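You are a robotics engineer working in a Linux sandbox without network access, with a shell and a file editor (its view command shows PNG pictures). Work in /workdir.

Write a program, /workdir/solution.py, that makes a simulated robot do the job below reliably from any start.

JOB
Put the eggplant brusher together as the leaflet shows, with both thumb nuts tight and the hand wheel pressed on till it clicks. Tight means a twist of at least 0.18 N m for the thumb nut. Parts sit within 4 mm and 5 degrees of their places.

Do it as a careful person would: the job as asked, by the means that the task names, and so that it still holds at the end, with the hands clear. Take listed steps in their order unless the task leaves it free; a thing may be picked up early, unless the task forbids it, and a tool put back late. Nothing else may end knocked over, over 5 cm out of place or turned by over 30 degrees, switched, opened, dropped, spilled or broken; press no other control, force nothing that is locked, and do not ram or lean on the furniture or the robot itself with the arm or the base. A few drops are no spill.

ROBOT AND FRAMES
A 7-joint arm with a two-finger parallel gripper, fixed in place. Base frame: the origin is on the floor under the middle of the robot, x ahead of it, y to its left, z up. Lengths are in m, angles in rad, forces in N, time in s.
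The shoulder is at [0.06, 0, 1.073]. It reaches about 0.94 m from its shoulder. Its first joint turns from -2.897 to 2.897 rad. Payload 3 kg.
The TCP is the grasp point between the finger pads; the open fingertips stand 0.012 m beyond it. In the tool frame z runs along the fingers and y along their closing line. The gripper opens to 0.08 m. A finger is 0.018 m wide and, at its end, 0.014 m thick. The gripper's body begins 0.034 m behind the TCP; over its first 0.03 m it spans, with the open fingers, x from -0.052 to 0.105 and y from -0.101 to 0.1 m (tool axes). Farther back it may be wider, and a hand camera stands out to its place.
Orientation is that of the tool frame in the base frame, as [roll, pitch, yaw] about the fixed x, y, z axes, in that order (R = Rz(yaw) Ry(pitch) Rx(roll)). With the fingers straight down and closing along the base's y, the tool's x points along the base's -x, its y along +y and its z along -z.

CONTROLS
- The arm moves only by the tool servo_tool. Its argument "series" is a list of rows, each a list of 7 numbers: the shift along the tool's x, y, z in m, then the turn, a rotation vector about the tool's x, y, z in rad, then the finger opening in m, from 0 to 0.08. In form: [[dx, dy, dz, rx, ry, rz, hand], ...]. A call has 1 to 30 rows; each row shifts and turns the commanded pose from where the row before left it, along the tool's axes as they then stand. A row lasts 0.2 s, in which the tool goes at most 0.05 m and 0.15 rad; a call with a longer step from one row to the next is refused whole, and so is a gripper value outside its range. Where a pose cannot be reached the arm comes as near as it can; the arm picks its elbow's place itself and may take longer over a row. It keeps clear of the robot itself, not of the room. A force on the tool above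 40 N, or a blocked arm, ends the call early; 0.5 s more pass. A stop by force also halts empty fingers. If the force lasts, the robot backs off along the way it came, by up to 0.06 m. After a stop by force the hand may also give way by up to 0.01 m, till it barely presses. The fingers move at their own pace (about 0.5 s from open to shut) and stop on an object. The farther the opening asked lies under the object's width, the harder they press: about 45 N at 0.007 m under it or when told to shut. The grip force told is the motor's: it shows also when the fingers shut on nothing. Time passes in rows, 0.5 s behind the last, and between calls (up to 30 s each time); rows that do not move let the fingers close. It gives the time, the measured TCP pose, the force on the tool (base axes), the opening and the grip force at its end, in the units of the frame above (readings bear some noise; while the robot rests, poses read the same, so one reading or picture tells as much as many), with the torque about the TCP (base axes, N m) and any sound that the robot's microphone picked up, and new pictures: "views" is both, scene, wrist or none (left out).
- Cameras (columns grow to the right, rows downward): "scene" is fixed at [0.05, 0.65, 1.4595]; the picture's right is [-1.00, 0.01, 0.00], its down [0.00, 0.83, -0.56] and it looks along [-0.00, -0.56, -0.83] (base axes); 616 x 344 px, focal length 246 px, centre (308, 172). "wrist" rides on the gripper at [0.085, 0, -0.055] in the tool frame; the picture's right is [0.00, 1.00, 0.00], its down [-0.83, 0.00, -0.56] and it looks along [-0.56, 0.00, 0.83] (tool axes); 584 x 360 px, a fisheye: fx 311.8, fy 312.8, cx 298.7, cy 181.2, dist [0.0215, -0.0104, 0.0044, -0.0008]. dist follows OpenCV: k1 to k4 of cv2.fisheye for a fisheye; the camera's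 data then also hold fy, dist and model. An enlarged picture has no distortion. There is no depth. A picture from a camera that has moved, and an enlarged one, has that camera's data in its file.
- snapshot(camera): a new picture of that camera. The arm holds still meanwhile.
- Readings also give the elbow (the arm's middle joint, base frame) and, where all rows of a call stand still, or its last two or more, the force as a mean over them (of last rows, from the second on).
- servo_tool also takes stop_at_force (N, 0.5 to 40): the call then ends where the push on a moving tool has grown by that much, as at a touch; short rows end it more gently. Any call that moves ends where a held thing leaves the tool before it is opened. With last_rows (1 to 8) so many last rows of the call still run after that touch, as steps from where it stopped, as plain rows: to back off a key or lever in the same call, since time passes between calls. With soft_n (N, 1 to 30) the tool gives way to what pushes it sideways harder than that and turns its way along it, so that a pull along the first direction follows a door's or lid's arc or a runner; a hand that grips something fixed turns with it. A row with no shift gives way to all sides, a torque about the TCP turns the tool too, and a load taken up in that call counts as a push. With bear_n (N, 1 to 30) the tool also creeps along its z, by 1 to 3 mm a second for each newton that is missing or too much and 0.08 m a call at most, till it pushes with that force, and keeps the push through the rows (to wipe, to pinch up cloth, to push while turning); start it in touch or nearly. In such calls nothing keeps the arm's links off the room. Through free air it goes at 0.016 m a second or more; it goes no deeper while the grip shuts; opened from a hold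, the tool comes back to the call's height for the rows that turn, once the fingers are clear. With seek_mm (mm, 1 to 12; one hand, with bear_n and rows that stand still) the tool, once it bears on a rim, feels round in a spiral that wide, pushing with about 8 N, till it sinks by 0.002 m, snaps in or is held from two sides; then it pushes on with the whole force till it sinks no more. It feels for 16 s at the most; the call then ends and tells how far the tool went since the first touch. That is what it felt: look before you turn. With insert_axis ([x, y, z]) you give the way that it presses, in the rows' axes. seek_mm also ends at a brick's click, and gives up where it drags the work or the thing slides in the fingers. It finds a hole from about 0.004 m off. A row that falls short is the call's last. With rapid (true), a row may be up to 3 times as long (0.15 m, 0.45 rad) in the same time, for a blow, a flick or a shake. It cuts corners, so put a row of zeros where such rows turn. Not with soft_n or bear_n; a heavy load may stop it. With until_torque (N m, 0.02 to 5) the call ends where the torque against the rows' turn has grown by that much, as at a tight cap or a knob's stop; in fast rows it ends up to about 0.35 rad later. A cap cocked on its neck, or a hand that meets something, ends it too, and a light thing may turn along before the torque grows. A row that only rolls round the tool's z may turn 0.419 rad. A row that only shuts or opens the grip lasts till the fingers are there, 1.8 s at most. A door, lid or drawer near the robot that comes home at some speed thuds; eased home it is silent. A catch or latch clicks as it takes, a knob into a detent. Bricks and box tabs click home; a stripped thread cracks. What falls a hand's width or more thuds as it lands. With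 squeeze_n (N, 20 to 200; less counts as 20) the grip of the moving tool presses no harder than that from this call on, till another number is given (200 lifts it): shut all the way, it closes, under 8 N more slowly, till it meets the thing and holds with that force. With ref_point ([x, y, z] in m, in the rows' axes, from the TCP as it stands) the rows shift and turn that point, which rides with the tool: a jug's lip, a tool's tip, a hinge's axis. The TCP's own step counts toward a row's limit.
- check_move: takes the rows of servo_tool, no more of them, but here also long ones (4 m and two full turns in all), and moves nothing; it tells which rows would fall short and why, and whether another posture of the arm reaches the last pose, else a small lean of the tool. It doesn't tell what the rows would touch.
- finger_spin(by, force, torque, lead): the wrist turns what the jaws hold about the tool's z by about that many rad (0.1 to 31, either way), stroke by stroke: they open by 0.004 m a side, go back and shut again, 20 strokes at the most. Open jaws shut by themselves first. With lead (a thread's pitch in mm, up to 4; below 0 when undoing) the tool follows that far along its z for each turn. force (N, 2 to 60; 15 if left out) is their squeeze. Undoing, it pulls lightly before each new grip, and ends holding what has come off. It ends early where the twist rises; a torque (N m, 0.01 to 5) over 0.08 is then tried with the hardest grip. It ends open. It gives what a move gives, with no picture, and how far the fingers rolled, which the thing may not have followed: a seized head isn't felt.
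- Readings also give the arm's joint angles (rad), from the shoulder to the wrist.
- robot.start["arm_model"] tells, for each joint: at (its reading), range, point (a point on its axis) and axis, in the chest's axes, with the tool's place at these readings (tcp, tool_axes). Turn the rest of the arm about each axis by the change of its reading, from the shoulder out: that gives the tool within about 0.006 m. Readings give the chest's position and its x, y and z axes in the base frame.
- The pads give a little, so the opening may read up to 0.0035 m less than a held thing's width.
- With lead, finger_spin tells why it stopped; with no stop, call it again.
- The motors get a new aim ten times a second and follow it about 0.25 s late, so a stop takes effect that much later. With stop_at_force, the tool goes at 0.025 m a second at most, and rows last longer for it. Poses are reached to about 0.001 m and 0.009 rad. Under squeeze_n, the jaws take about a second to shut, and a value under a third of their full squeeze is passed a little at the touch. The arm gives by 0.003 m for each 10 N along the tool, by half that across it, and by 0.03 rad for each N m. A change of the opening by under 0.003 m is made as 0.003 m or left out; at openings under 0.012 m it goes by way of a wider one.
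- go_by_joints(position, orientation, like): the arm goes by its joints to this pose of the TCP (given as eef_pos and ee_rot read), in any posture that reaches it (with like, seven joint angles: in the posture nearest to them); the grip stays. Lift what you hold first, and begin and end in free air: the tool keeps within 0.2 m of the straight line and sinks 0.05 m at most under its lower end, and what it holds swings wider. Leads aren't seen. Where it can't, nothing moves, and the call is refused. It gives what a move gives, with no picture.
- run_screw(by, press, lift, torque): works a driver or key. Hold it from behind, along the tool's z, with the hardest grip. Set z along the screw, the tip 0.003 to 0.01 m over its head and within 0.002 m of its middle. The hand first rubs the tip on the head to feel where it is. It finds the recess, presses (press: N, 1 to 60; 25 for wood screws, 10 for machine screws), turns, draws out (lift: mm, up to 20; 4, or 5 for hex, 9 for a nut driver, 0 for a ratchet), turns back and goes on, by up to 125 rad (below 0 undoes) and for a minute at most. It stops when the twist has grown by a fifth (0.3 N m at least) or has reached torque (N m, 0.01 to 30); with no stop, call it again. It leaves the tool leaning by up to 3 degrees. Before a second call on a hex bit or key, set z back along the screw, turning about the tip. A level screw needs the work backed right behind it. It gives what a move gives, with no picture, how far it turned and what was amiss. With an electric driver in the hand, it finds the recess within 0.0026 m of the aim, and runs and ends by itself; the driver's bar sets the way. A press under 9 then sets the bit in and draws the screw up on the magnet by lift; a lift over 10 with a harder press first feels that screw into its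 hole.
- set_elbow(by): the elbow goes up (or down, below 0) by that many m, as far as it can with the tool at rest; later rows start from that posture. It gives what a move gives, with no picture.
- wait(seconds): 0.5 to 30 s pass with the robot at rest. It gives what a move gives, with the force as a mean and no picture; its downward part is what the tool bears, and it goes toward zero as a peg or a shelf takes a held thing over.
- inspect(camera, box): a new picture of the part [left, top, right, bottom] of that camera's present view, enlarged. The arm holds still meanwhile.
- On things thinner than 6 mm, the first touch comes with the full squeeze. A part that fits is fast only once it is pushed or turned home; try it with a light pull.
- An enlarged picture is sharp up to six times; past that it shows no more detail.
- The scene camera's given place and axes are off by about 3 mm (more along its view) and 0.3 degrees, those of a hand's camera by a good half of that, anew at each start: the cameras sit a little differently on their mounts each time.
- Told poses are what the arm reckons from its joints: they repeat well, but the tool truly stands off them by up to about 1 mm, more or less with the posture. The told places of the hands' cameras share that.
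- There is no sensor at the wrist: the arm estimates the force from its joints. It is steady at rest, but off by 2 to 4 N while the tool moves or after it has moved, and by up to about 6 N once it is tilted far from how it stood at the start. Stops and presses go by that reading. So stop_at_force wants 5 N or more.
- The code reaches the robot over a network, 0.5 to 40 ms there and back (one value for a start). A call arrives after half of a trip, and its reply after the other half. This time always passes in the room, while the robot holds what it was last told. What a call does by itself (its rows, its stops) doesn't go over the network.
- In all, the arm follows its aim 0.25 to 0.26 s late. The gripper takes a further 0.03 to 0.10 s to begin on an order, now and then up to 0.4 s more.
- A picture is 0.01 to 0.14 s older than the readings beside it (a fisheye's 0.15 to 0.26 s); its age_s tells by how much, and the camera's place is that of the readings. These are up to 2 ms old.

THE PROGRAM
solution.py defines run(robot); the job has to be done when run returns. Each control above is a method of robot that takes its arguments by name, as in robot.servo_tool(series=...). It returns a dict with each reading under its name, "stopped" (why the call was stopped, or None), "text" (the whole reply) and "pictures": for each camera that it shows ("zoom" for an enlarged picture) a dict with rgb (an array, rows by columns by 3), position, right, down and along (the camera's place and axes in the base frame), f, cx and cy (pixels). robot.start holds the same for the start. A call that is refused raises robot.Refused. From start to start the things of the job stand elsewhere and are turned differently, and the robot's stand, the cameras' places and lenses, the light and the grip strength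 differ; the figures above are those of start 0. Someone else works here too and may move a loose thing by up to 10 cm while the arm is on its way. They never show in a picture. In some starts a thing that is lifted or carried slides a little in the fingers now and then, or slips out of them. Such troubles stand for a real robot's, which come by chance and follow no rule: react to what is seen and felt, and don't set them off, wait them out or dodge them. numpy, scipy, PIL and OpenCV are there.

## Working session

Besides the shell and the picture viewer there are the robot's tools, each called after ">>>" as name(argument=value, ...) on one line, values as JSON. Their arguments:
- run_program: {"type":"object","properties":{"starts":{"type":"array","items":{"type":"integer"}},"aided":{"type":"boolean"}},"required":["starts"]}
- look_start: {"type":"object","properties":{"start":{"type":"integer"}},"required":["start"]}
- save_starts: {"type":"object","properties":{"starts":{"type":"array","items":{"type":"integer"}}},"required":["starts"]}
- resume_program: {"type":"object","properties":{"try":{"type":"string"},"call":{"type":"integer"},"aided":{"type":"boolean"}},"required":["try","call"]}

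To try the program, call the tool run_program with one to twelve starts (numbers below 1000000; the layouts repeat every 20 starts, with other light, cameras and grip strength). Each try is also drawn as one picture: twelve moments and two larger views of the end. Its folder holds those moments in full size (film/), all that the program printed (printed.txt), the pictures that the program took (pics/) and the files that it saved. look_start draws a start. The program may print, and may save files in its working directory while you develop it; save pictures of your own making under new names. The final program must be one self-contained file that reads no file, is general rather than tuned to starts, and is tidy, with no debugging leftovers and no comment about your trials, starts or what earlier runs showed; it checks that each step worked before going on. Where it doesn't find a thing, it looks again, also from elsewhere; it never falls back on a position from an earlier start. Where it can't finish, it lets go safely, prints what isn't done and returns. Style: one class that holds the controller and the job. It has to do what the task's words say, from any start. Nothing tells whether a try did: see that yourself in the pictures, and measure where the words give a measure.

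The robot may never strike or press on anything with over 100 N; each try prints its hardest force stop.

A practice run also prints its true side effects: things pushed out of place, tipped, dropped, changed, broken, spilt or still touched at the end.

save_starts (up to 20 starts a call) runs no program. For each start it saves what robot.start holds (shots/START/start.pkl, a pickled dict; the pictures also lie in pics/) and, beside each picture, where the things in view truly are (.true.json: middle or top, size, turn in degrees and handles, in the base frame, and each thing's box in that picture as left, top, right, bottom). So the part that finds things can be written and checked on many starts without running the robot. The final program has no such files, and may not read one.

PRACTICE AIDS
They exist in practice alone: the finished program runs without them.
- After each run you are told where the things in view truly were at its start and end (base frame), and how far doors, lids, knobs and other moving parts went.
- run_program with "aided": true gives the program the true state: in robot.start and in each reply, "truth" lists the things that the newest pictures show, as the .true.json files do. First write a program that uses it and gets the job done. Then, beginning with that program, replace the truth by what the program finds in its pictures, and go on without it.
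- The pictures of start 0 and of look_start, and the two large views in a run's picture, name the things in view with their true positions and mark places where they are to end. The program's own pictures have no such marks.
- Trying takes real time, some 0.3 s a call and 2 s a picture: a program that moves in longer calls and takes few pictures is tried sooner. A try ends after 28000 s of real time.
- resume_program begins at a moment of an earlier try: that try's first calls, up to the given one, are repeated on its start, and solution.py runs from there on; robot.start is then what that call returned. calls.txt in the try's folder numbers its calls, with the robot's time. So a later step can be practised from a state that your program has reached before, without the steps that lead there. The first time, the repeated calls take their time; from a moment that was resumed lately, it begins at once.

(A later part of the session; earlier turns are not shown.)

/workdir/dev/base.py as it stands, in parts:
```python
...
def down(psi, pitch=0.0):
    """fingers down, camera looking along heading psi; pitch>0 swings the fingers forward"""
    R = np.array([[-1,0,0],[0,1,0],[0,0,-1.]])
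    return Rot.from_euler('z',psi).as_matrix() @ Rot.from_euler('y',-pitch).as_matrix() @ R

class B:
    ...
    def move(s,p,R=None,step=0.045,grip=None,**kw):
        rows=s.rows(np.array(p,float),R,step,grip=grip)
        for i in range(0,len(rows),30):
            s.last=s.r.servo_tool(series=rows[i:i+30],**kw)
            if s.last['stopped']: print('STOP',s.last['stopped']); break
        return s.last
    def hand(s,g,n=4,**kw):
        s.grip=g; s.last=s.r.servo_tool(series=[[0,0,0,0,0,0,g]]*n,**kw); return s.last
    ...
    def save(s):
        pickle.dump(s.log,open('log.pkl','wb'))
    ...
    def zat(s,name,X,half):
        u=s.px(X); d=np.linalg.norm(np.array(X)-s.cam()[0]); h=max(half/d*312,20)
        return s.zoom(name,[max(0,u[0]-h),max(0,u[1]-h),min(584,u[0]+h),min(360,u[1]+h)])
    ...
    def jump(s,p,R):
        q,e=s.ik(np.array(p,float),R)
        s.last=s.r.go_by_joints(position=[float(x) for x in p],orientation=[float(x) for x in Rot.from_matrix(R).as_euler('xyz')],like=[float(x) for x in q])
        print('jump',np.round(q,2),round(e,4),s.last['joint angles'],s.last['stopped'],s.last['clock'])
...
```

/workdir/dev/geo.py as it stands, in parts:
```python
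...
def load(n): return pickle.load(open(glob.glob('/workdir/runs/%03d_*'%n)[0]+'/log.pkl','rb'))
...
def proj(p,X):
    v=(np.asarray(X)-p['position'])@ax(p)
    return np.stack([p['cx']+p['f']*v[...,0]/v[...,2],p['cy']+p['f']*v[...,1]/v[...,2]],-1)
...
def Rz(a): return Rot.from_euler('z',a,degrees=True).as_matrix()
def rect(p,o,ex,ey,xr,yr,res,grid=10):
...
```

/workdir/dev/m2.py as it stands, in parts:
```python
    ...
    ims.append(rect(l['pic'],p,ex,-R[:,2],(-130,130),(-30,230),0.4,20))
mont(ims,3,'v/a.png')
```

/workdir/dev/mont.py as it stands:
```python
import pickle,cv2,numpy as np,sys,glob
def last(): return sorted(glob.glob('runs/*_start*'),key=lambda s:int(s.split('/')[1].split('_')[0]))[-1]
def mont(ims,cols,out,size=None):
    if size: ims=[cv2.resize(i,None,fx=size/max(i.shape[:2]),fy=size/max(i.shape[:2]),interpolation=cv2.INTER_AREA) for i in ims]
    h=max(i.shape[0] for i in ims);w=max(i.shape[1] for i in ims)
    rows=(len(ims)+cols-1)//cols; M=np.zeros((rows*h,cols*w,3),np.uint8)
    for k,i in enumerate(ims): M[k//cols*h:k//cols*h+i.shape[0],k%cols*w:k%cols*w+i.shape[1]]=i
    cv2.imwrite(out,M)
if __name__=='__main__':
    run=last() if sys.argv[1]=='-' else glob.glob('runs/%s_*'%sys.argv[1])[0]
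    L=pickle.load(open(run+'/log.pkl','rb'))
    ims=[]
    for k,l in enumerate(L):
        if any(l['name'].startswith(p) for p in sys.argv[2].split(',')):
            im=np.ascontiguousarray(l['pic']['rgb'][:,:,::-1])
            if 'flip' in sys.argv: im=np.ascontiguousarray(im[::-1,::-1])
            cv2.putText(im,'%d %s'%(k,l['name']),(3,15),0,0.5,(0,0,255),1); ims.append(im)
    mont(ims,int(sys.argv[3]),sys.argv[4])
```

View /workdir/v/a.png

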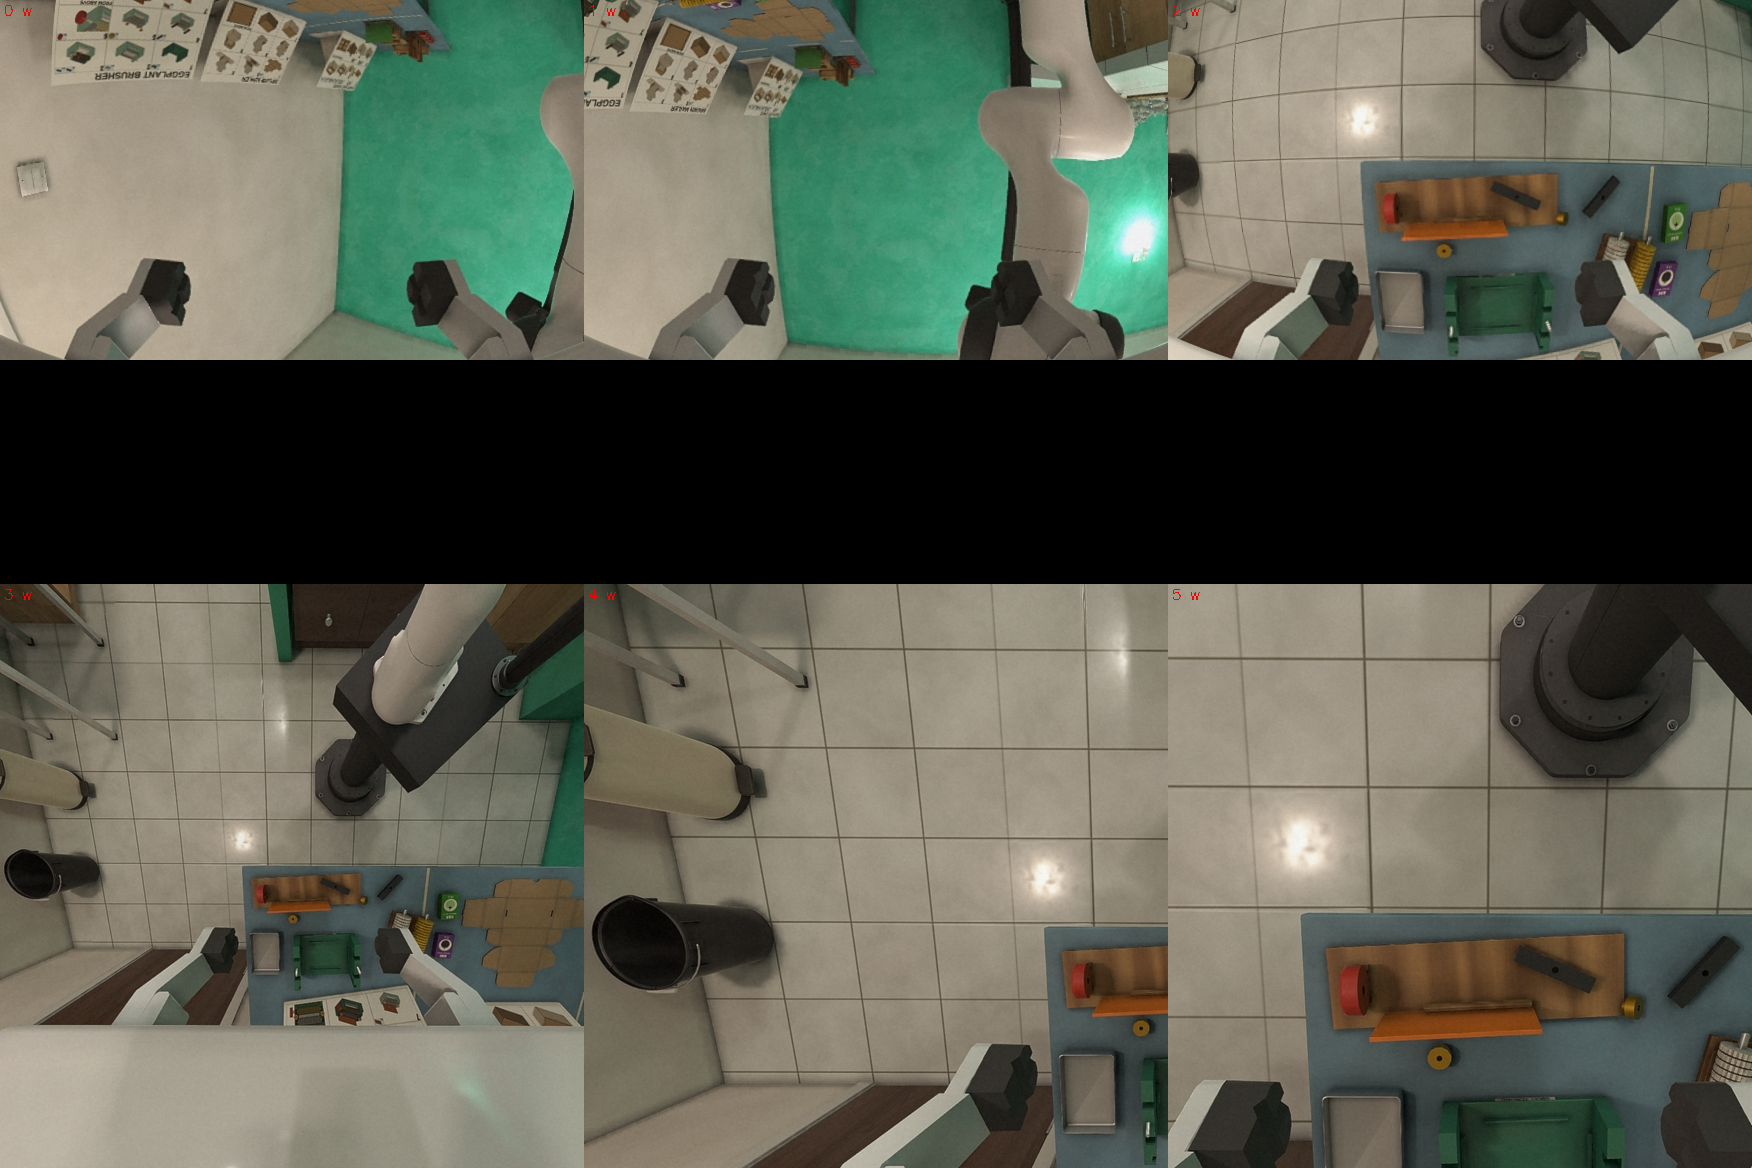

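```bash
cd /workdir; cat > dev/vis.py <<'E'
import numpy as np, cv2
from types import SimpleNamespace as Bag
from scipy.spatial.transform import Rotation
MM=1e-3
def turn(v): return Rotation.from_rotvec(v).as_matrix()
def pose(p=(0,0,0),R=None):
    T=np.eye(4); T[:3,3]=p
    if R is not None: T[:3,:3]=R
    return T
def apply(T,X): return np.asarray(X)@T[:3,:3].T+T[:3,3]
def unit(v): return v/np.maximum(np.linalg.norm(v,axis=-1,keepdims=True),1e-12)
ALONG_X=np.array([[0,0,1.],[1,0,0],[0,1,0]])
def prism(outline,z0,z1,R=np.eye(3)):
    p=np.array(outline,float); n=len(p); nxt=np.roll(np.arange(n),-1)
    lo=np.c_[p,np.full(n,z0)]*MM@R.T; hi=np.c_[p,np.full(n,z1)]*MM@R.T
    up=np.tile(R[:,2],(n,1)); side=unit(np.cross(lo[nxt]-lo,up))
    normals=np.vstack([side,-up[:1],up[:1]]); offs=(normals*np.vstack([lo,lo[:1],hi[:1]])).sum(1)
    edges=np.concatenate([np.stack([lo,lo[nxt],side,-up],1),np.stack([hi,hi[nxt],side,up],1),np.stack([lo[nxt],hi[nxt],side,side[nxt]],1)])
    return Bag(corners=np.vstack([lo,hi]),normals=normals,offs=offs,edges=edges)
def box(x0,x1,y0,y1,z0,z1):
    x0,x1=sorted((x0,x1));y0,y1=sorted((y0,y1))
    return prism([(x0,y0),(x1,y0),(x1,y1),(x0,y1)],z0,z1)
def ring(r,n,c=(0,0)):
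    a=np.arange(n)*2*np.pi/n; return np.c_[c[0]+r*np.cos(a),c[1]+r*np.sin(a)]
def depth_in(s,X): return (s.offs-X@s.normals.T).min(-1)
def shape(solids,spacing,marks=()):
    rows=[];eid=[];E=[]
    for s in solids+list(marks):
        for a,b,n1,n2 in s.edges:
            n=max(1,int(np.linalg.norm(b-a)/(spacing*MM))); P=a+(np.arange(n)[:,None]+0.5)/n*(b-a)
            for o in solids:
                if o is not s and not any(s is m for m in marks): P=P[depth_in(o,P)<-0.4*MM]
            rows+=[(p,unit(b-a),n1,n2) for p in P]; eid+=[len(E)]*len(P); E.append((a,b))
    r=np.array(rows)
    return Bag(solids=solids,points=r[:,0],tangents=r[:,1],n1=r[:,2],n2=r[:,3],sharp=(r[:,2]*r[:,3]).sum(1)<0.7,eid=np.array(eid),E=E)
def circle(r,z,sign=1,R=np.eye(3),n=16):
    e=prism(ring(r,n),z-1,z,R).edges[n:2*n].copy(); e[:,2]=e[:,3]=R[:,2]*sign; e[:,2]*=0
    return Bag(edges=e)
def hidden(solids,X,eye):
    d=eye-X; L=np.linalg.norm(d,axis=1); d=d/L[:,None]; out=np.zeros(len(X),bool)
    for s in solids:
        den=d@s.normals.T; num=s.offs-0.15*MM-X@s.normals.T
        t=num/np.where(np.abs(den)<1e-9,1e-9,den)
        t0=np.maximum(np.where(den<=-1e-9,t,-1).max(1),0); t1=np.minimum(np.where(den>-1e-9,t,9).min(1),L)
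        out|=t1>t0
    return out
def mkview(p,mount=np.zeros(6)):
    told=pose(p['position'],Rotation.from_matrix(np.array([p['right'],p['down'],p['along']]).T).as_matrix())
    g=cv2.GaussianBlur(np.sqrt(p['rgb'].astype(np.float32)+4),(0,0),0.8)
    return Bag(told=told,T=told@pose(mount[:3],turn(mount[3:])),f=p['f'],c=np.array([p['cx'],p['cy']])-0.5,rgb=p['rgb'],g=g)
def project(v,X):
    q=(X-v.T[:3,3])@v.T[:3,:3]; return v.c+v.f*q[...,:2]/np.maximum(q[...,2:],1e-3)
def visible(v,sh,T,others=()):
    eye=apply(np.linalg.inv(T),v.T[:3,3]); d=unit(eye-sh.points)
    a=(d*sh.n1).sum(1); b=(d*sh.n2).sum(1)
    idx=np.flatnonzero(np.where(sh.sharp,np.maximum(a,b)>0.02,a*b<0))
    idx=idx[~hidden(sh.solids,sh.points[idx],eye)]
    for so,To in others:
        Ti=np.linalg.inv(To); idx=idx[~hidden(so,apply(Ti@T,sh.points[idx]),apply(Ti,v.T[:3,3]))]
    return idx
def match(v,sh,T,idx,reach):
    X=apply(T,sh.points[idx]); u=project(v,X); t=project(v,X+sh.tangents[idx]@T[:3,:3].T*MM)-u
    h,w=v.g.shape[:2]; ok=(u[:,0]>3)&(u[:,0]<w-4)&(u[:,1]>3)&(u[:,1]<h-4)
    idx,X,u,t=idx[ok],X[ok],u[ok],unit(t[ok]); n=np.c_[-t[:,1],t[:,0]]
    if len(X)==0: return None
    k=int(np.ceil(reach))+2; s=np.arange(-k,k+1)
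    prof=0
    for o in(-1.5,0,1.5):
        q=(u[:,None]+s[None,:,None]*n[:,None]+o*t[:,None]).astype(np.float32)
        prof=prof+cv2.remap(v.g,q[...,0],q[...,1],cv2.INTER_LINEAR,borderMode=cv2.BORDER_REPLICATE)/3
    g=np.linalg.norm(prof[:,2:]-prof[:,:-2],axis=2)
    a,b,c=g[:,:-2],g[:,1:-1],g[:,2:]; s=s[2:-2]
    sc=np.where((b>=a)&(b>c),np.minimum(b,1.5)*np.exp(-0.5*(s/reach)**2),0); j=sc.argmax(1); i=np.arange(len(j))
    a,b,c=a[i,j],b[i,j],c[i,j]
    off=s[j]+np.clip(0.5*(a-c)/np.minimum(a-2*b+c,-1e-6),-0.5,0.5)
    q=(X-v.T[:3,3])@v.T[:3,:3]
    G=(np.c_[n,-(n*q[:,:2]).sum(1)/q[:,2]]*(v.f/q[:,2:]))@v.T[:3,:3].T
    return Bag(idx=idx,X=X,u=u,n=n,off=off,strength=np.where(sc[i,j]>0,np.clip((b-0.15)/0.5,0,1),0),G=G)
def fit(views,sh,T,sigma,reaches=(10,6,4,3,2,2),mount=None,others=()):
    T0=T.copy(); T=T.copy(); W=1/np.array(sigma,float)**2
    for reach in reaches:
        ms=[match(v,sh,T,visible(v,sh,T,others),reach) for v in views]
        J=[];r=[];w=[]
        for v,m in zip(views,ms):
            if m is None: continue
            M=v.T[:3,:3]
            J.append(np.c_[m.G,np.cross(m.X-T[:3,3],m.G),-m.G@M,-np.cross(m.X-v.T[:3,3],m.G)@M]); r.append(m.off); w.append(m.strength)
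        J=np.vstack(J);r=np.concatenate(r);w=np.concatenate(w)
        e=np.r_[T[:3,3]-T0[:3,3],Rotation.from_matrix(T[:3,:3]@T0[:3,:3].T).as_rotvec()]; P=W
        if mount is None: J=J[:,:6]
        else: e=np.r_[e,mount]; P=np.r_[W,1/np.array([2e-3,2e-3,3e-3,3e-3,3e-3,3e-3])**2]
        d=np.zeros(J.shape[1])
        for sc in(reach,reach/2,reach/3,reach/4):
            ww=w/(1+((r-J@d)/sc)**2)**2/4
            d=np.linalg.solve(J.T@(J*ww[:,None])+np.diag(P),J.T@(ww*r)-P*e)
        T=pose(T[:3,3]+d[:3],turn(d[3:6])@T[:3,:3])
        if mount is not None:
            mount+=d[6:]
            for v in views: v.T=v.told@pose(mount[:3],turn(mount[3:]))
    res=r-J@d
    return T,float(np.mean(w*(np.abs(res)<1.2))),ms
def draw(v,sh,T,others=(),scale=1):
    im=cv2.resize(np.ascontiguousarray(v.rgb[:,:,::-1]),None,fx=scale,fy=scale,interpolation=cv2.INTER_CUBIC)
    for u in (project(v,apply(T,sh.points[visible(v,sh,T,others)]))+0.5)*scale-0.5: cv2.circle(im,(int(u[0]*16),int(u[1]*16)),12,(255,0,255),-1,cv2.LINE_AA,4)
    return im
def report(views,sh,T,reach=5,thr=0.15,others=()):
    ms=[match(v,sh,T,visible(v,sh,T,others),reach) for v in views]; ms=[m for m in ms if m]
    idx=np.concatenate([m.idx for m in ms]);G=np.vstack([m.G for m in ms])@T[:3,:3];off=np.concatenate([m.off for m in ms]);w=np.concatenate([m.strength for m in ms])
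    for k,(a,b) in enumerate(sh.E):
        i=sh.eid[idx]==k
        if w[i].sum()<8: continue
        d=np.zeros(3)
        for sc in(3,2,1,0.7):
            ww=w[i]/(1+((off[i]-G[i]@d)/sc)**2)**2; d=np.linalg.solve(G[i].T@(G[i]*ww[:,None])+np.eye(3)*3e5,G[i].T@(ww*off[i]))
        if np.linalg.norm(d)>thr*MM: print(' '.join(('%.1f%+.2f'%(a[j]/MM,d[j]/MM) if abs(a[j]-b[j])<1e-6 else '[%.0f:%.0f]'%(a[j]/MM,b[j]/MM)).ljust(12) for j in range(3)),int(ww.sum()))
E
cat > dev/m3.py <<'E'
from geo import load,rect,Rz
from vis import *
from mont import mont
L=load(5); V=[mkview(L[k]['pic']) for k in range(7,13)]
S=[box(-96,96,-70,70,0,8)]+[box(s*78,s*96,-70,70,8,74) for s in(1,-1)]+[prism(ring(3,12,(s*87,0)),74,102) for s in(1,-1)]
sh=shape(S,2); m=np.zeros(6)
T,q,_=fit(V,sh,pose([0.667,-0.16,0.74],Rz(-95)),[.01,.01,1e-5,1e-5,1e-5,.1],(14,10,8,6,4,3,2,2),m)
print(T[:3,3],np.degrees(np.arctan2(T[1,0],T[0,0])),q,m*1000)
report(V,sh,T,8,0.0)
def P(v): return dict(position=v.T[:3,3],right=v.T[:3,0],down=v.T[:3,1],along=v.T[:3,2],f=v.f,cx=v.c[0]+.5,cy=v.c[1]+.5,rgb=v.rgb)
R=T[:3,:3];o=T[:3,3]
mont([rect(P(V[0]),o+[0,0,.074],R[:,0],R[:,1],(-100,100),(-75,75),0.22),rect(P(V[0]),o+[0,0,.012],R[:,0],R[:,1],(-100,100),(-75,75),0.22),
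rect(P(V[2]),o-R[:,0]*.078,R[:,1],R[:,2],(-100,100),(-10,110),0.22),rect(P(V[3]),o+R[:,0]*.078,R[:,1],R[:,2],(-100,100),(-10,110),0.22)],2,'v/a.png')
E
cd dev; sed -i "s#'v/a.png'#'../v/a.png'#" m3.py; python3 m3.py
```

```text
[ 0.66660348 -0.16022815  0.74000018] -95.24471609992797 0.7117874026298523 [-0.89256646 -1.36343901  3.76686426 -0.94168708 -1.70010542  4.12353303]
[-96:96]     -70.0-0.02   0.0-0.08     39
96.0-1.23    [-70:70]     0.0-0.48     40
[96:-96]     70.0-0.49    0.0+0.17     70
-96.0+0.68   [70:-70]     0.0+0.09     46
[-96:96]     -70.0+0.36   8.0-0.82     198
[96:-96]     70.0-0.70    8.0+0.30     107
96.0-0.03    -70.0+1.57   [0:8]        4
96.0-0.55    70.0-0.73    [0:8]        5
-96.0+0.63   -70.0+0.43   [0:8]        8
[78:96]      -70.0-0.11   74.0-0.15    25
96.0+0.09    [-70:70]     74.0+0.29    262
[96:78]      70.0+0.14    74.0-0.45    32
78.0+0.01    [70:-70]     74.0+0.15    231
96.0-0.07    -70.0+0.02   [8:74]       35
96.0-0.14    70.0+0.13    [8:74]       62
78.0+0.19    70.0+0.10    [8:74]       77
78.0+0.06    -70.0-0.04   [8:74]       97
[-96:-78]    -70.0-0.38   74.0-0.90    25
-78.0+0.04   [-70:70]     74.0-0.03    278
[-78:-96]    70.0+0.27    74.0-0.64    33
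-96.0-0.03   [70:-70]     74.0+0.00    301
-78.0-0.27   -70.0+0.03   [8:74]       77
-78.0-0.27   70.0+0.05    [8:74]       100
-96.0-0.24   70.0+0.19    [8:74]       31
-96.0+0.17   -70.0-0.15   [8:74]       44
89.6-0.42    1.5+0.77     [74:102]     11
87.0-0.17    3.0+0.09     [74:102]     22
84.4-0.06    1.5+0.02     [74:102]     12
84.4+0.02    -1.5+0.27    [74:102]     4
87.0+0.01    -3.0-0.09    [74:102]     27
89.6+0.08    -1.5-0.03    [74:102]     12
-84.4-0.51   1.5-0.30     [74:102]     2
-85.5+0.11   2.6+0.11     [74:102]     13
-87.0-0.27   3.0-0.12     [74:102]     3
-89.6+0.36   1.5-0.15     [74:102]     11
-89.6+0.36   -1.5+0.23    [74:102]     9
-88.5-1.97   -2.6+1.43    [74:102]     17
-87.0-0.35   -3.0-0.09    [74:102]     11
-84.4-0.50   -1.5+0.19    [74:102]     9
```

View /workdir/v/a.png

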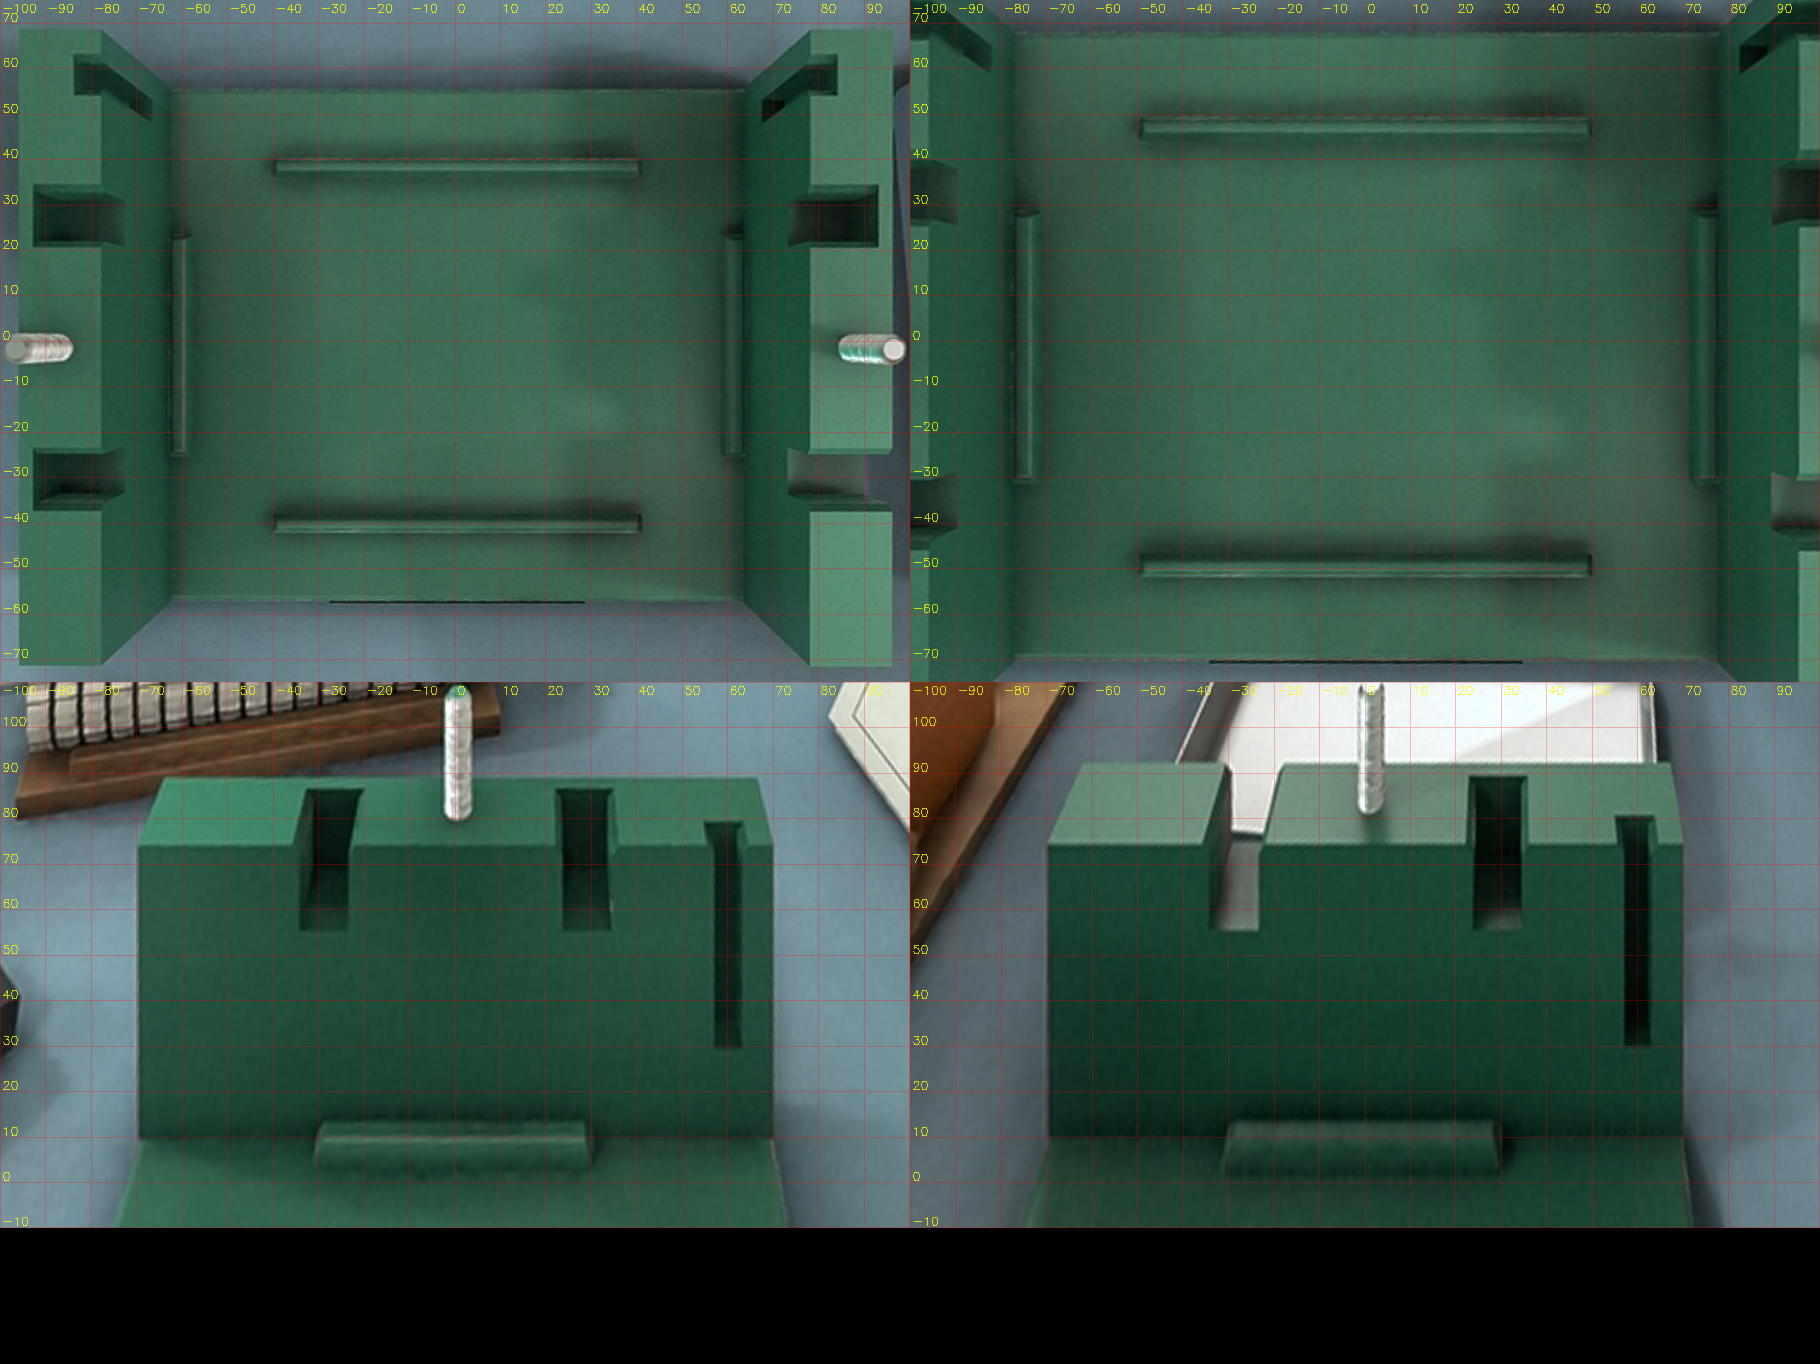

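```bash
cd /workdir/dev; cat > m4.py <<'E'
from geo import load,rect,Rz
from vis import *
from mont import mont
L=load(6); m=np.array([-0.89,-1.36,3.77,-0.94,-1.7,4.12])*1e-3
def P(v): return dict(position=v.T[:3,3],right=v.T[:3,0],down=v.T[:3,1],along=v.T[:3,2],f=v.f,cx=v.c[0]+.5,cy=v.c[1]+.5,rgb=v.rgb)
ims=[]
def do(name,ks,sh,T,sig=[.01,.01,.003,.02,.02,.3],rs=(25,16,10,8,6,4,3,2)):
    V=[mkview(L[k]['pic'],m) for k in ks]; out=[]
    T,q,_=fit(V,sh,T,sig,rs); print(name,np.round(T[:3,3],4),np.round(Rotation.from_matrix(T[:3,:3]).as_euler('xyz',True),1),round(q,2))
    for v in V:
        T1,q,_=fit([v],sh,T,[.002,.002,.002,.002,.002,.02],(10,8,6,4,3,2)); out.append((P(v),T1[:3,3],T1[:3,:3])); print('   ',np.round((T1-T)[:3,3]*1000,2),round(q,2))
    return out
o=do('keeper',[4,5,6],shape([box(-9,9,-45,45,8,20)],1),pose([0.457,-0.106,0.748]))
p,c,R=o[0]; ims.append(rect(p,c+R[:,2]*.02,R[:,1],R[:,0],(-50,50),(-20,20),0.11,5))
p,c,R=o[1]; ims.append(rect(p,c-R[:,0]*.009,R[:,1],R[:,2],(-50,50),(-10,30),0.11,5))
o=do('nut',[7,8],shape([prism(ring(13.5,12),5,16)],1),pose([0.41,-0.091,0.74],Rz(-105)),rs=(40,30,20,10,8,6,4,3,2))
p,c,R=o[0]; ims.append(rect(p,c+R[:,2]*.016,R[:,0],R[:,1],(-50,50),(-20,20),0.11,5))
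ims.append(rect(P(mkview(L[1]['pic'],m)),c,[1,0,0],[0,0,1],(-50,50),(-10,30),0.11,5))
o=do('wheel',[0,1,2,3],shape([prism(ring(27,16),0,15,ALONG_X)],1),pose([0.481,-0.3385,0.775],Rz(-90)))
p,c,R=o[2]; ims.append(rect(p,c,R[:,1],R[:,2],(-50,50),(-30,10),0.11,5))
p,c,R=o[0]; ims.append(rect(p,c,R[:,1],R[:,0],(-50,50),(-10,30),0.11,5))
o=do('guard',[9,10,11],shape([box(-83,83,-2.5,2.5,0,85)],1),pose([0.516,-0.24,0.748],Rz(-90)))
o=do('brush',[14,15,16],shape([prism(ring(21,32),-75,75,ALONG_X),prism(ring(5,16),-91.5,122.5,ALONG_X)],1),pose([0.62-.0155*np.cos(.14),0.125-.0155*np.sin(.14),0.769],Rz(8)))
p,c,R=o[0]; ims.append(rect(p,c,R[:,0],R[:,1],(-100,130),(-45,45),0.25,10))
ims.append(rect(P(mkview(L[17]['pic'],m)),c,R[:,0],R[:,1],(50,150),(-20,20),0.11,5))
mont(ims,2,'../v/a.png')
E
python3 m4.py
```

```text
keeper [ 0.4563 -0.1049  0.7477] [ 0.3 -0.2 -0.1] 0.53
    [-0.4  -0.95 -1.72] 0.88
    [ 2.96 -0.75 -0.95] 0.94
    [ 0.26 -1.66 -1.81] 1.0
nut [ 0.4086 -0.0905  0.7425] [  -0.4    0.3 -104.9] 0.53
    [-0.05  0.03 -3.02] 1.0
    [ 1.65 -0.15 -1.7 ] 0.91
wheel [ 0.4813 -0.3381  0.7739] [ -1.6  -0.4 -90.3] 0.64
    [-1.08  0.04  0.38] 0.59
    [ 0.04  0.03 -0.19] 0.89
    [-0.05 -0.16 -0.08] 0.84
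    [ 0.91 -0.04  0.04] 0.57
guard [ 0.5157 -0.2387  0.7471] [ -0.2   0.1 -89.8] 0.61
    [-0.62 -1.02 -1.25] 0.91
    [ 1.86 -0.74 -0.62] 0.8
    [ 0.47 -1.2  -0.3 ] 0.97
brush [0.6067 0.1227 0.7678] [-0.2  0.   7.5] 0.68
    [-0.56  0.15 -1.7 ] 0.74
    [ 0.15 -1.18 -1.17] 0.77
    [ 2.    0.29 -0.59] 0.76
```

View /workdir/v/a.png

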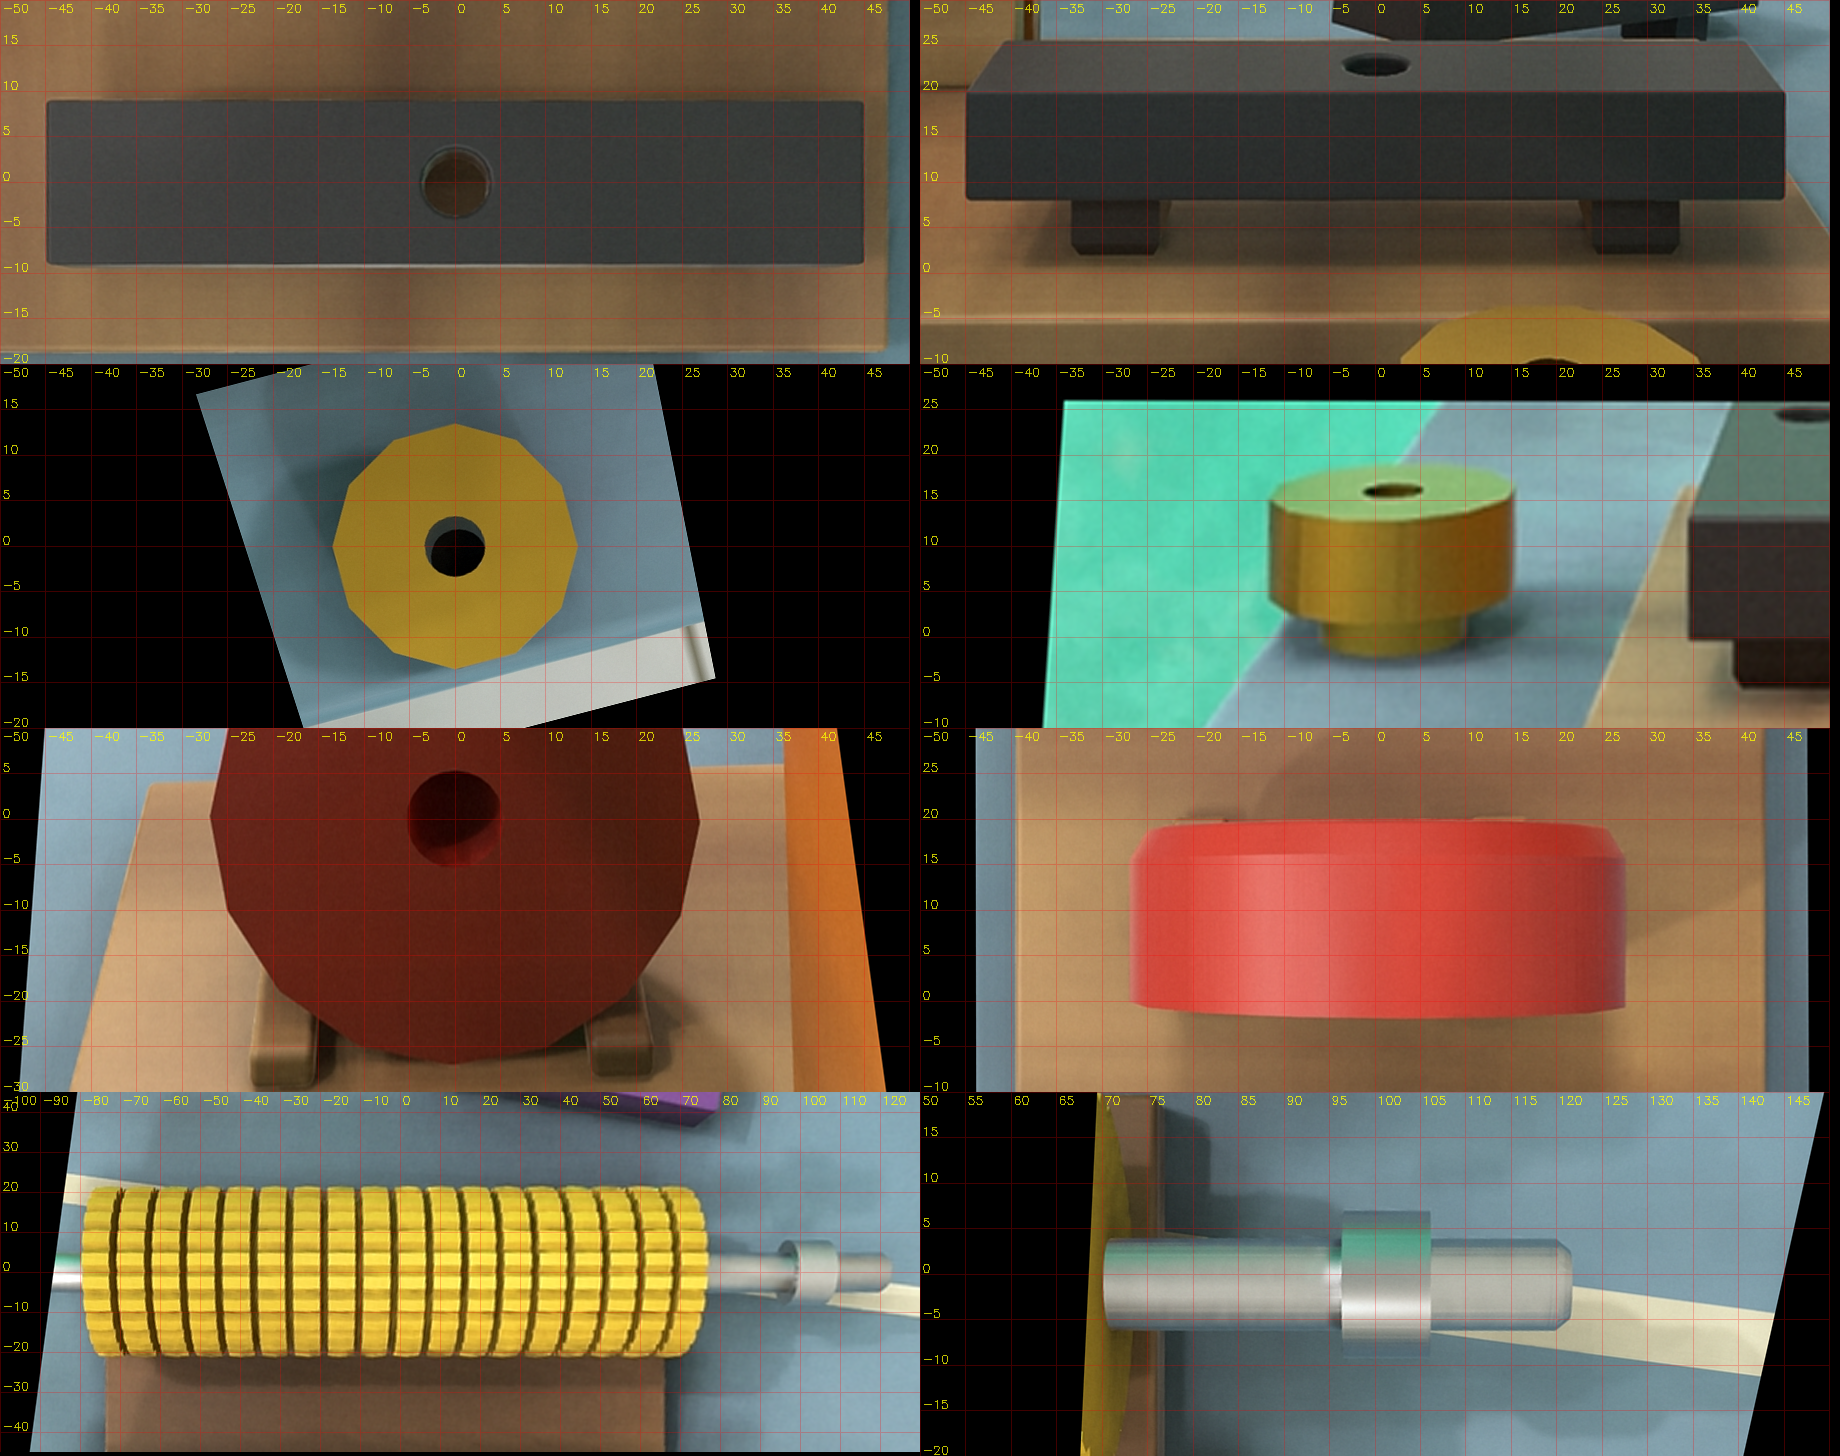

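```bash
cd /workdir; cat > dev/e1.py <<'E'
def run(robot):
    b=B(robot); D=np.radians
    F=[t for t in robot.start['truth'] if t['name']=='brusher frame'][0]; c=np.array(F['centre']); az=np.arctan2(c[1],c[0]-0.06)
    def err(tag,p,R):
        P,M=b.pose(); print(tag,np.round((P-p)*1000,1),np.round(Rot.from_matrix(M@R.T).as_rotvec()*1000,1),b.last['force'],b.last['clock'],b.last['joint angles'][2])
    for h in (0.97,0.91):
      for a in (-90,0,90,180):
        p=np.array([c[0],c[1],h]);R=down(az+D(a)); 
        if h<0.95: p=p+R[:,0]*0.02
        b.jump(p,R); b.last=robot.wait(seconds=0.5); b.zat('cal',c,0.12); b.log[-1]['q']=b.last['joint angles']
    p=np.array([c[0],c[1],0.97]);R=down(az); b.jump(p,R); err('jump',p,R)
    b.last=robot.wait(seconds=0.5); err('wait',p,R)
    b.last=robot.wait(seconds=1); err('wait',p,R)
    for d in ([0,0,-0.05],[0.002,0,0],[0,0.0005,0],[0.05,0.05,0]):
        p=p+d
        for i in range(3):
            b.move(p,R); err('move',p,R)
        b.last=robot.wait(seconds=0.5); err('wait',p,R)
    b.hand(0.08); err('hand',p,R); b.hand(0.08); err('hand',p,R); print(b.last['text'])
    b.save()
E
sed -i "s/^        print('jump'.*$/        pass/" dev/base.py; cat dev/base.py dev/e1.py > solution.py
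```

```text
(no output)
```

>>> run_program(starts=[19], aided=true)

```text
start 19: the program ran to its end; ended at 59 s after 45 calls; force stops 0; side effects: none; picture: runs/009_start19/film.png
truly, at the start (base frame, m): brusher frame middle [0.667, -0.16, 0.791], turned -95.0 degrees; dirt pan middle [0.657, -0.331, 0.751], turned 0.0 degrees; drive brush middle [0.62, 0.125, 0.769], turned -82.0 degrees; short brush middle [0.613, 0.055, 0.769], turned -82.0 degrees; bearing keeper middle [0.457, -0.106, 0.758], turned 0.0 degrees; bearing keeper middle [0.53, -0.075, 0.754], turned 134.0 degrees; splash guard middle [0.516, -0.24, 0.79], turned -90.0 degrees; thumb nut middle [0.41, -0.091, 0.748], turned -105.0 degrees; thumb nut middle [0.549, -0.395, 0.748], turned -107.0 degrees; hand wheel middle [0.481, -0.348, 0.775], turned 180.0 degrees; fittings board middle [0.485, -0.218, 0.752], turned -90.0 degrees
truly, at the end (base frame, m): brusher frame middle [0.667, -0.16, 0.791], turned -95.0 degrees; dirt pan middle [0.657, -0.331, 0.751], turned 0.0 degrees; drive brush middle [0.62, 0.125, 0.769], turned -82.0 degrees; short brush middle [0.613, 0.055, 0.769], turned -82.0 degrees; bearing keeper middle [0.457, -0.106, 0.758], turned 0.0 degrees; bearing keeper middle [0.53, -0.075, 0.754], turned 134.0 degrees; splash guard middle [0.516, -0.24, 0.79], turned -90.0 degrees; thumb nut middle [0.41, -0.091, 0.748], turned -105.0 degrees; thumb nut middle [0.549, -0.395, 0.748], turned -107.0 degrees; hand wheel middle [0.481, -0.348, 0.775], turned 180.0 degrees; brusher leaflet middle [0.936, -0.153, 0.873], turned -78.0 degrees; roller rest middle [0.609, 0.09, 0.747], turned -82.0 degrees; fittings board middle [0.485,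 -0.218, 0.752], turned -90.0 degrees; seed packet middle [0.645, 0.204, 0.749], turned -93.0 degrees; seed packet middle [0.515, 0.204, 0.749], turned -86.0 degrees
jump [-0.4  0.2 -0.1] [ 3.5 -0.9  1.1] [1.0, 1.4, 0.7] 40.9 -0.023
wait [-0.1  0.1  0.1] [ 3.5 -0.9  3.1] [1.1, 1.2, 0.7] 41.9 -0.023
wait [-0.1  0.1  0.2] [ 3.5 -0.9  3.1] [1.1, 1.3, 0.7] 43.4 -0.023
move [ 0.8 -0.6  0.3] [-2.1 -1.5 -3.9] [2.0, 0.6, 3.0] 44.3 -0.026
move [-0.5  0.4  0. ] [-2.1 -1.5 -3.9] [1.6, 0.6, 2.5] 45.0 -0.026
move [-0.2 -0.5 -0.1] [-2.  -1.5  5.1] [1.3, 0.7, 3.2] 45.8 -0.024
wait [-0.6  0.1 -0.5] [-2.  -1.5  5.1] [1.1, 0.8, 2.9] 46.8 -0.024
move [ 0.3 -0.6 -0.3] [ 3.9  8.3 -3.9] [1.6, 0.6, 2.8] 47.5 -0.024
move [-0.3  0.6 -0.1] [-3.1 -5.4 -2.9] [1.2, 1.5, 2.8] 48.2 -0.026
move [ 0.  -0.2  0. ] [ 4.4 -1.2  6.1] [1.2, 1.5, 1.8] 48.9 -0.021
wait [-0.1 -0.3  0. ] [ 4.4 -1.2  6.1] [1.2, 1.6, 1.9] 49.9 -0.021
move [0.8 0.3 0.1] [-5.9  3.6 -2.9] [1.9, 1.3, 1.8] 50.6 -0.028
move [-0.6 -0.3  0. ] [ 4.9 -3.4 -0.9] [2.2, 0.4, 0.8] 51.4 -0.023
move [-0.3 -0.3  0.3] [-5.4  1.4  4.1] [1.6, 0.5, 1.6] 52.1 -0.026
wait [-0.1  0.5  0.2] [-3.   2.8  4.1] [2.0, 0.4, 1.3] 53.1 -0.024
move [0.4 0.1 0. ] [-2.2  5.7  3.1] [1.5, 0.7, 2.0] 54.0 -0.005
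move [ 0.8 -0.8  0. ] [-0.  -6.2 -5.9] [1.6, 0.6, 1.3] 54.7 -0.003
move [-0.7 -0.1  0.2] [ 0.  -6.2  5.1] [2.1, 0.0, 1.6] 55.5 -0.003
wait [-0.8 -0.1 -0.1] [ 0.5 -4.3  5.1] [2.1, 0.1, 1.6] 56.5 -0.003
hand [-0.8 -0.1  0. ] [ 0.  -6.2  5.1] [2.0, 0.1, 1.4] 57.8 -0.003
hand [-0.8 -0.1  0. ] [ 0.  -6.2  5.1] [2.0, 0.0, 1.4] 59.1 -0.003
clock: 59.1
eef_pos: [0.7182, -0.1096, 0.92]
ee_rot: [3.14, 0.006, 2.889]
force: [2.0, 0.0, 1.4]
mean force: [2.01, 0.04, 1.51]
ft_torque: [0.08, 0.27, -0.05]
finger_gap: 0.0801
finger_force: 0.1
joint angles: [-0.162, 0.522, -0.003, 1.735, 0.003, 0.881, 0.086]
elbow: [0.2859, -0.037, 1.3059]
joints allow a turn about the tool's z of: [2.443, -4.189]
chest position: [-0.0, 0.0, 1.0728]
chest axes: [[1.0, 0.0, 0.0], [0.0, 1.0, 0.0], [0.0, 0.0, 1.0]]
```

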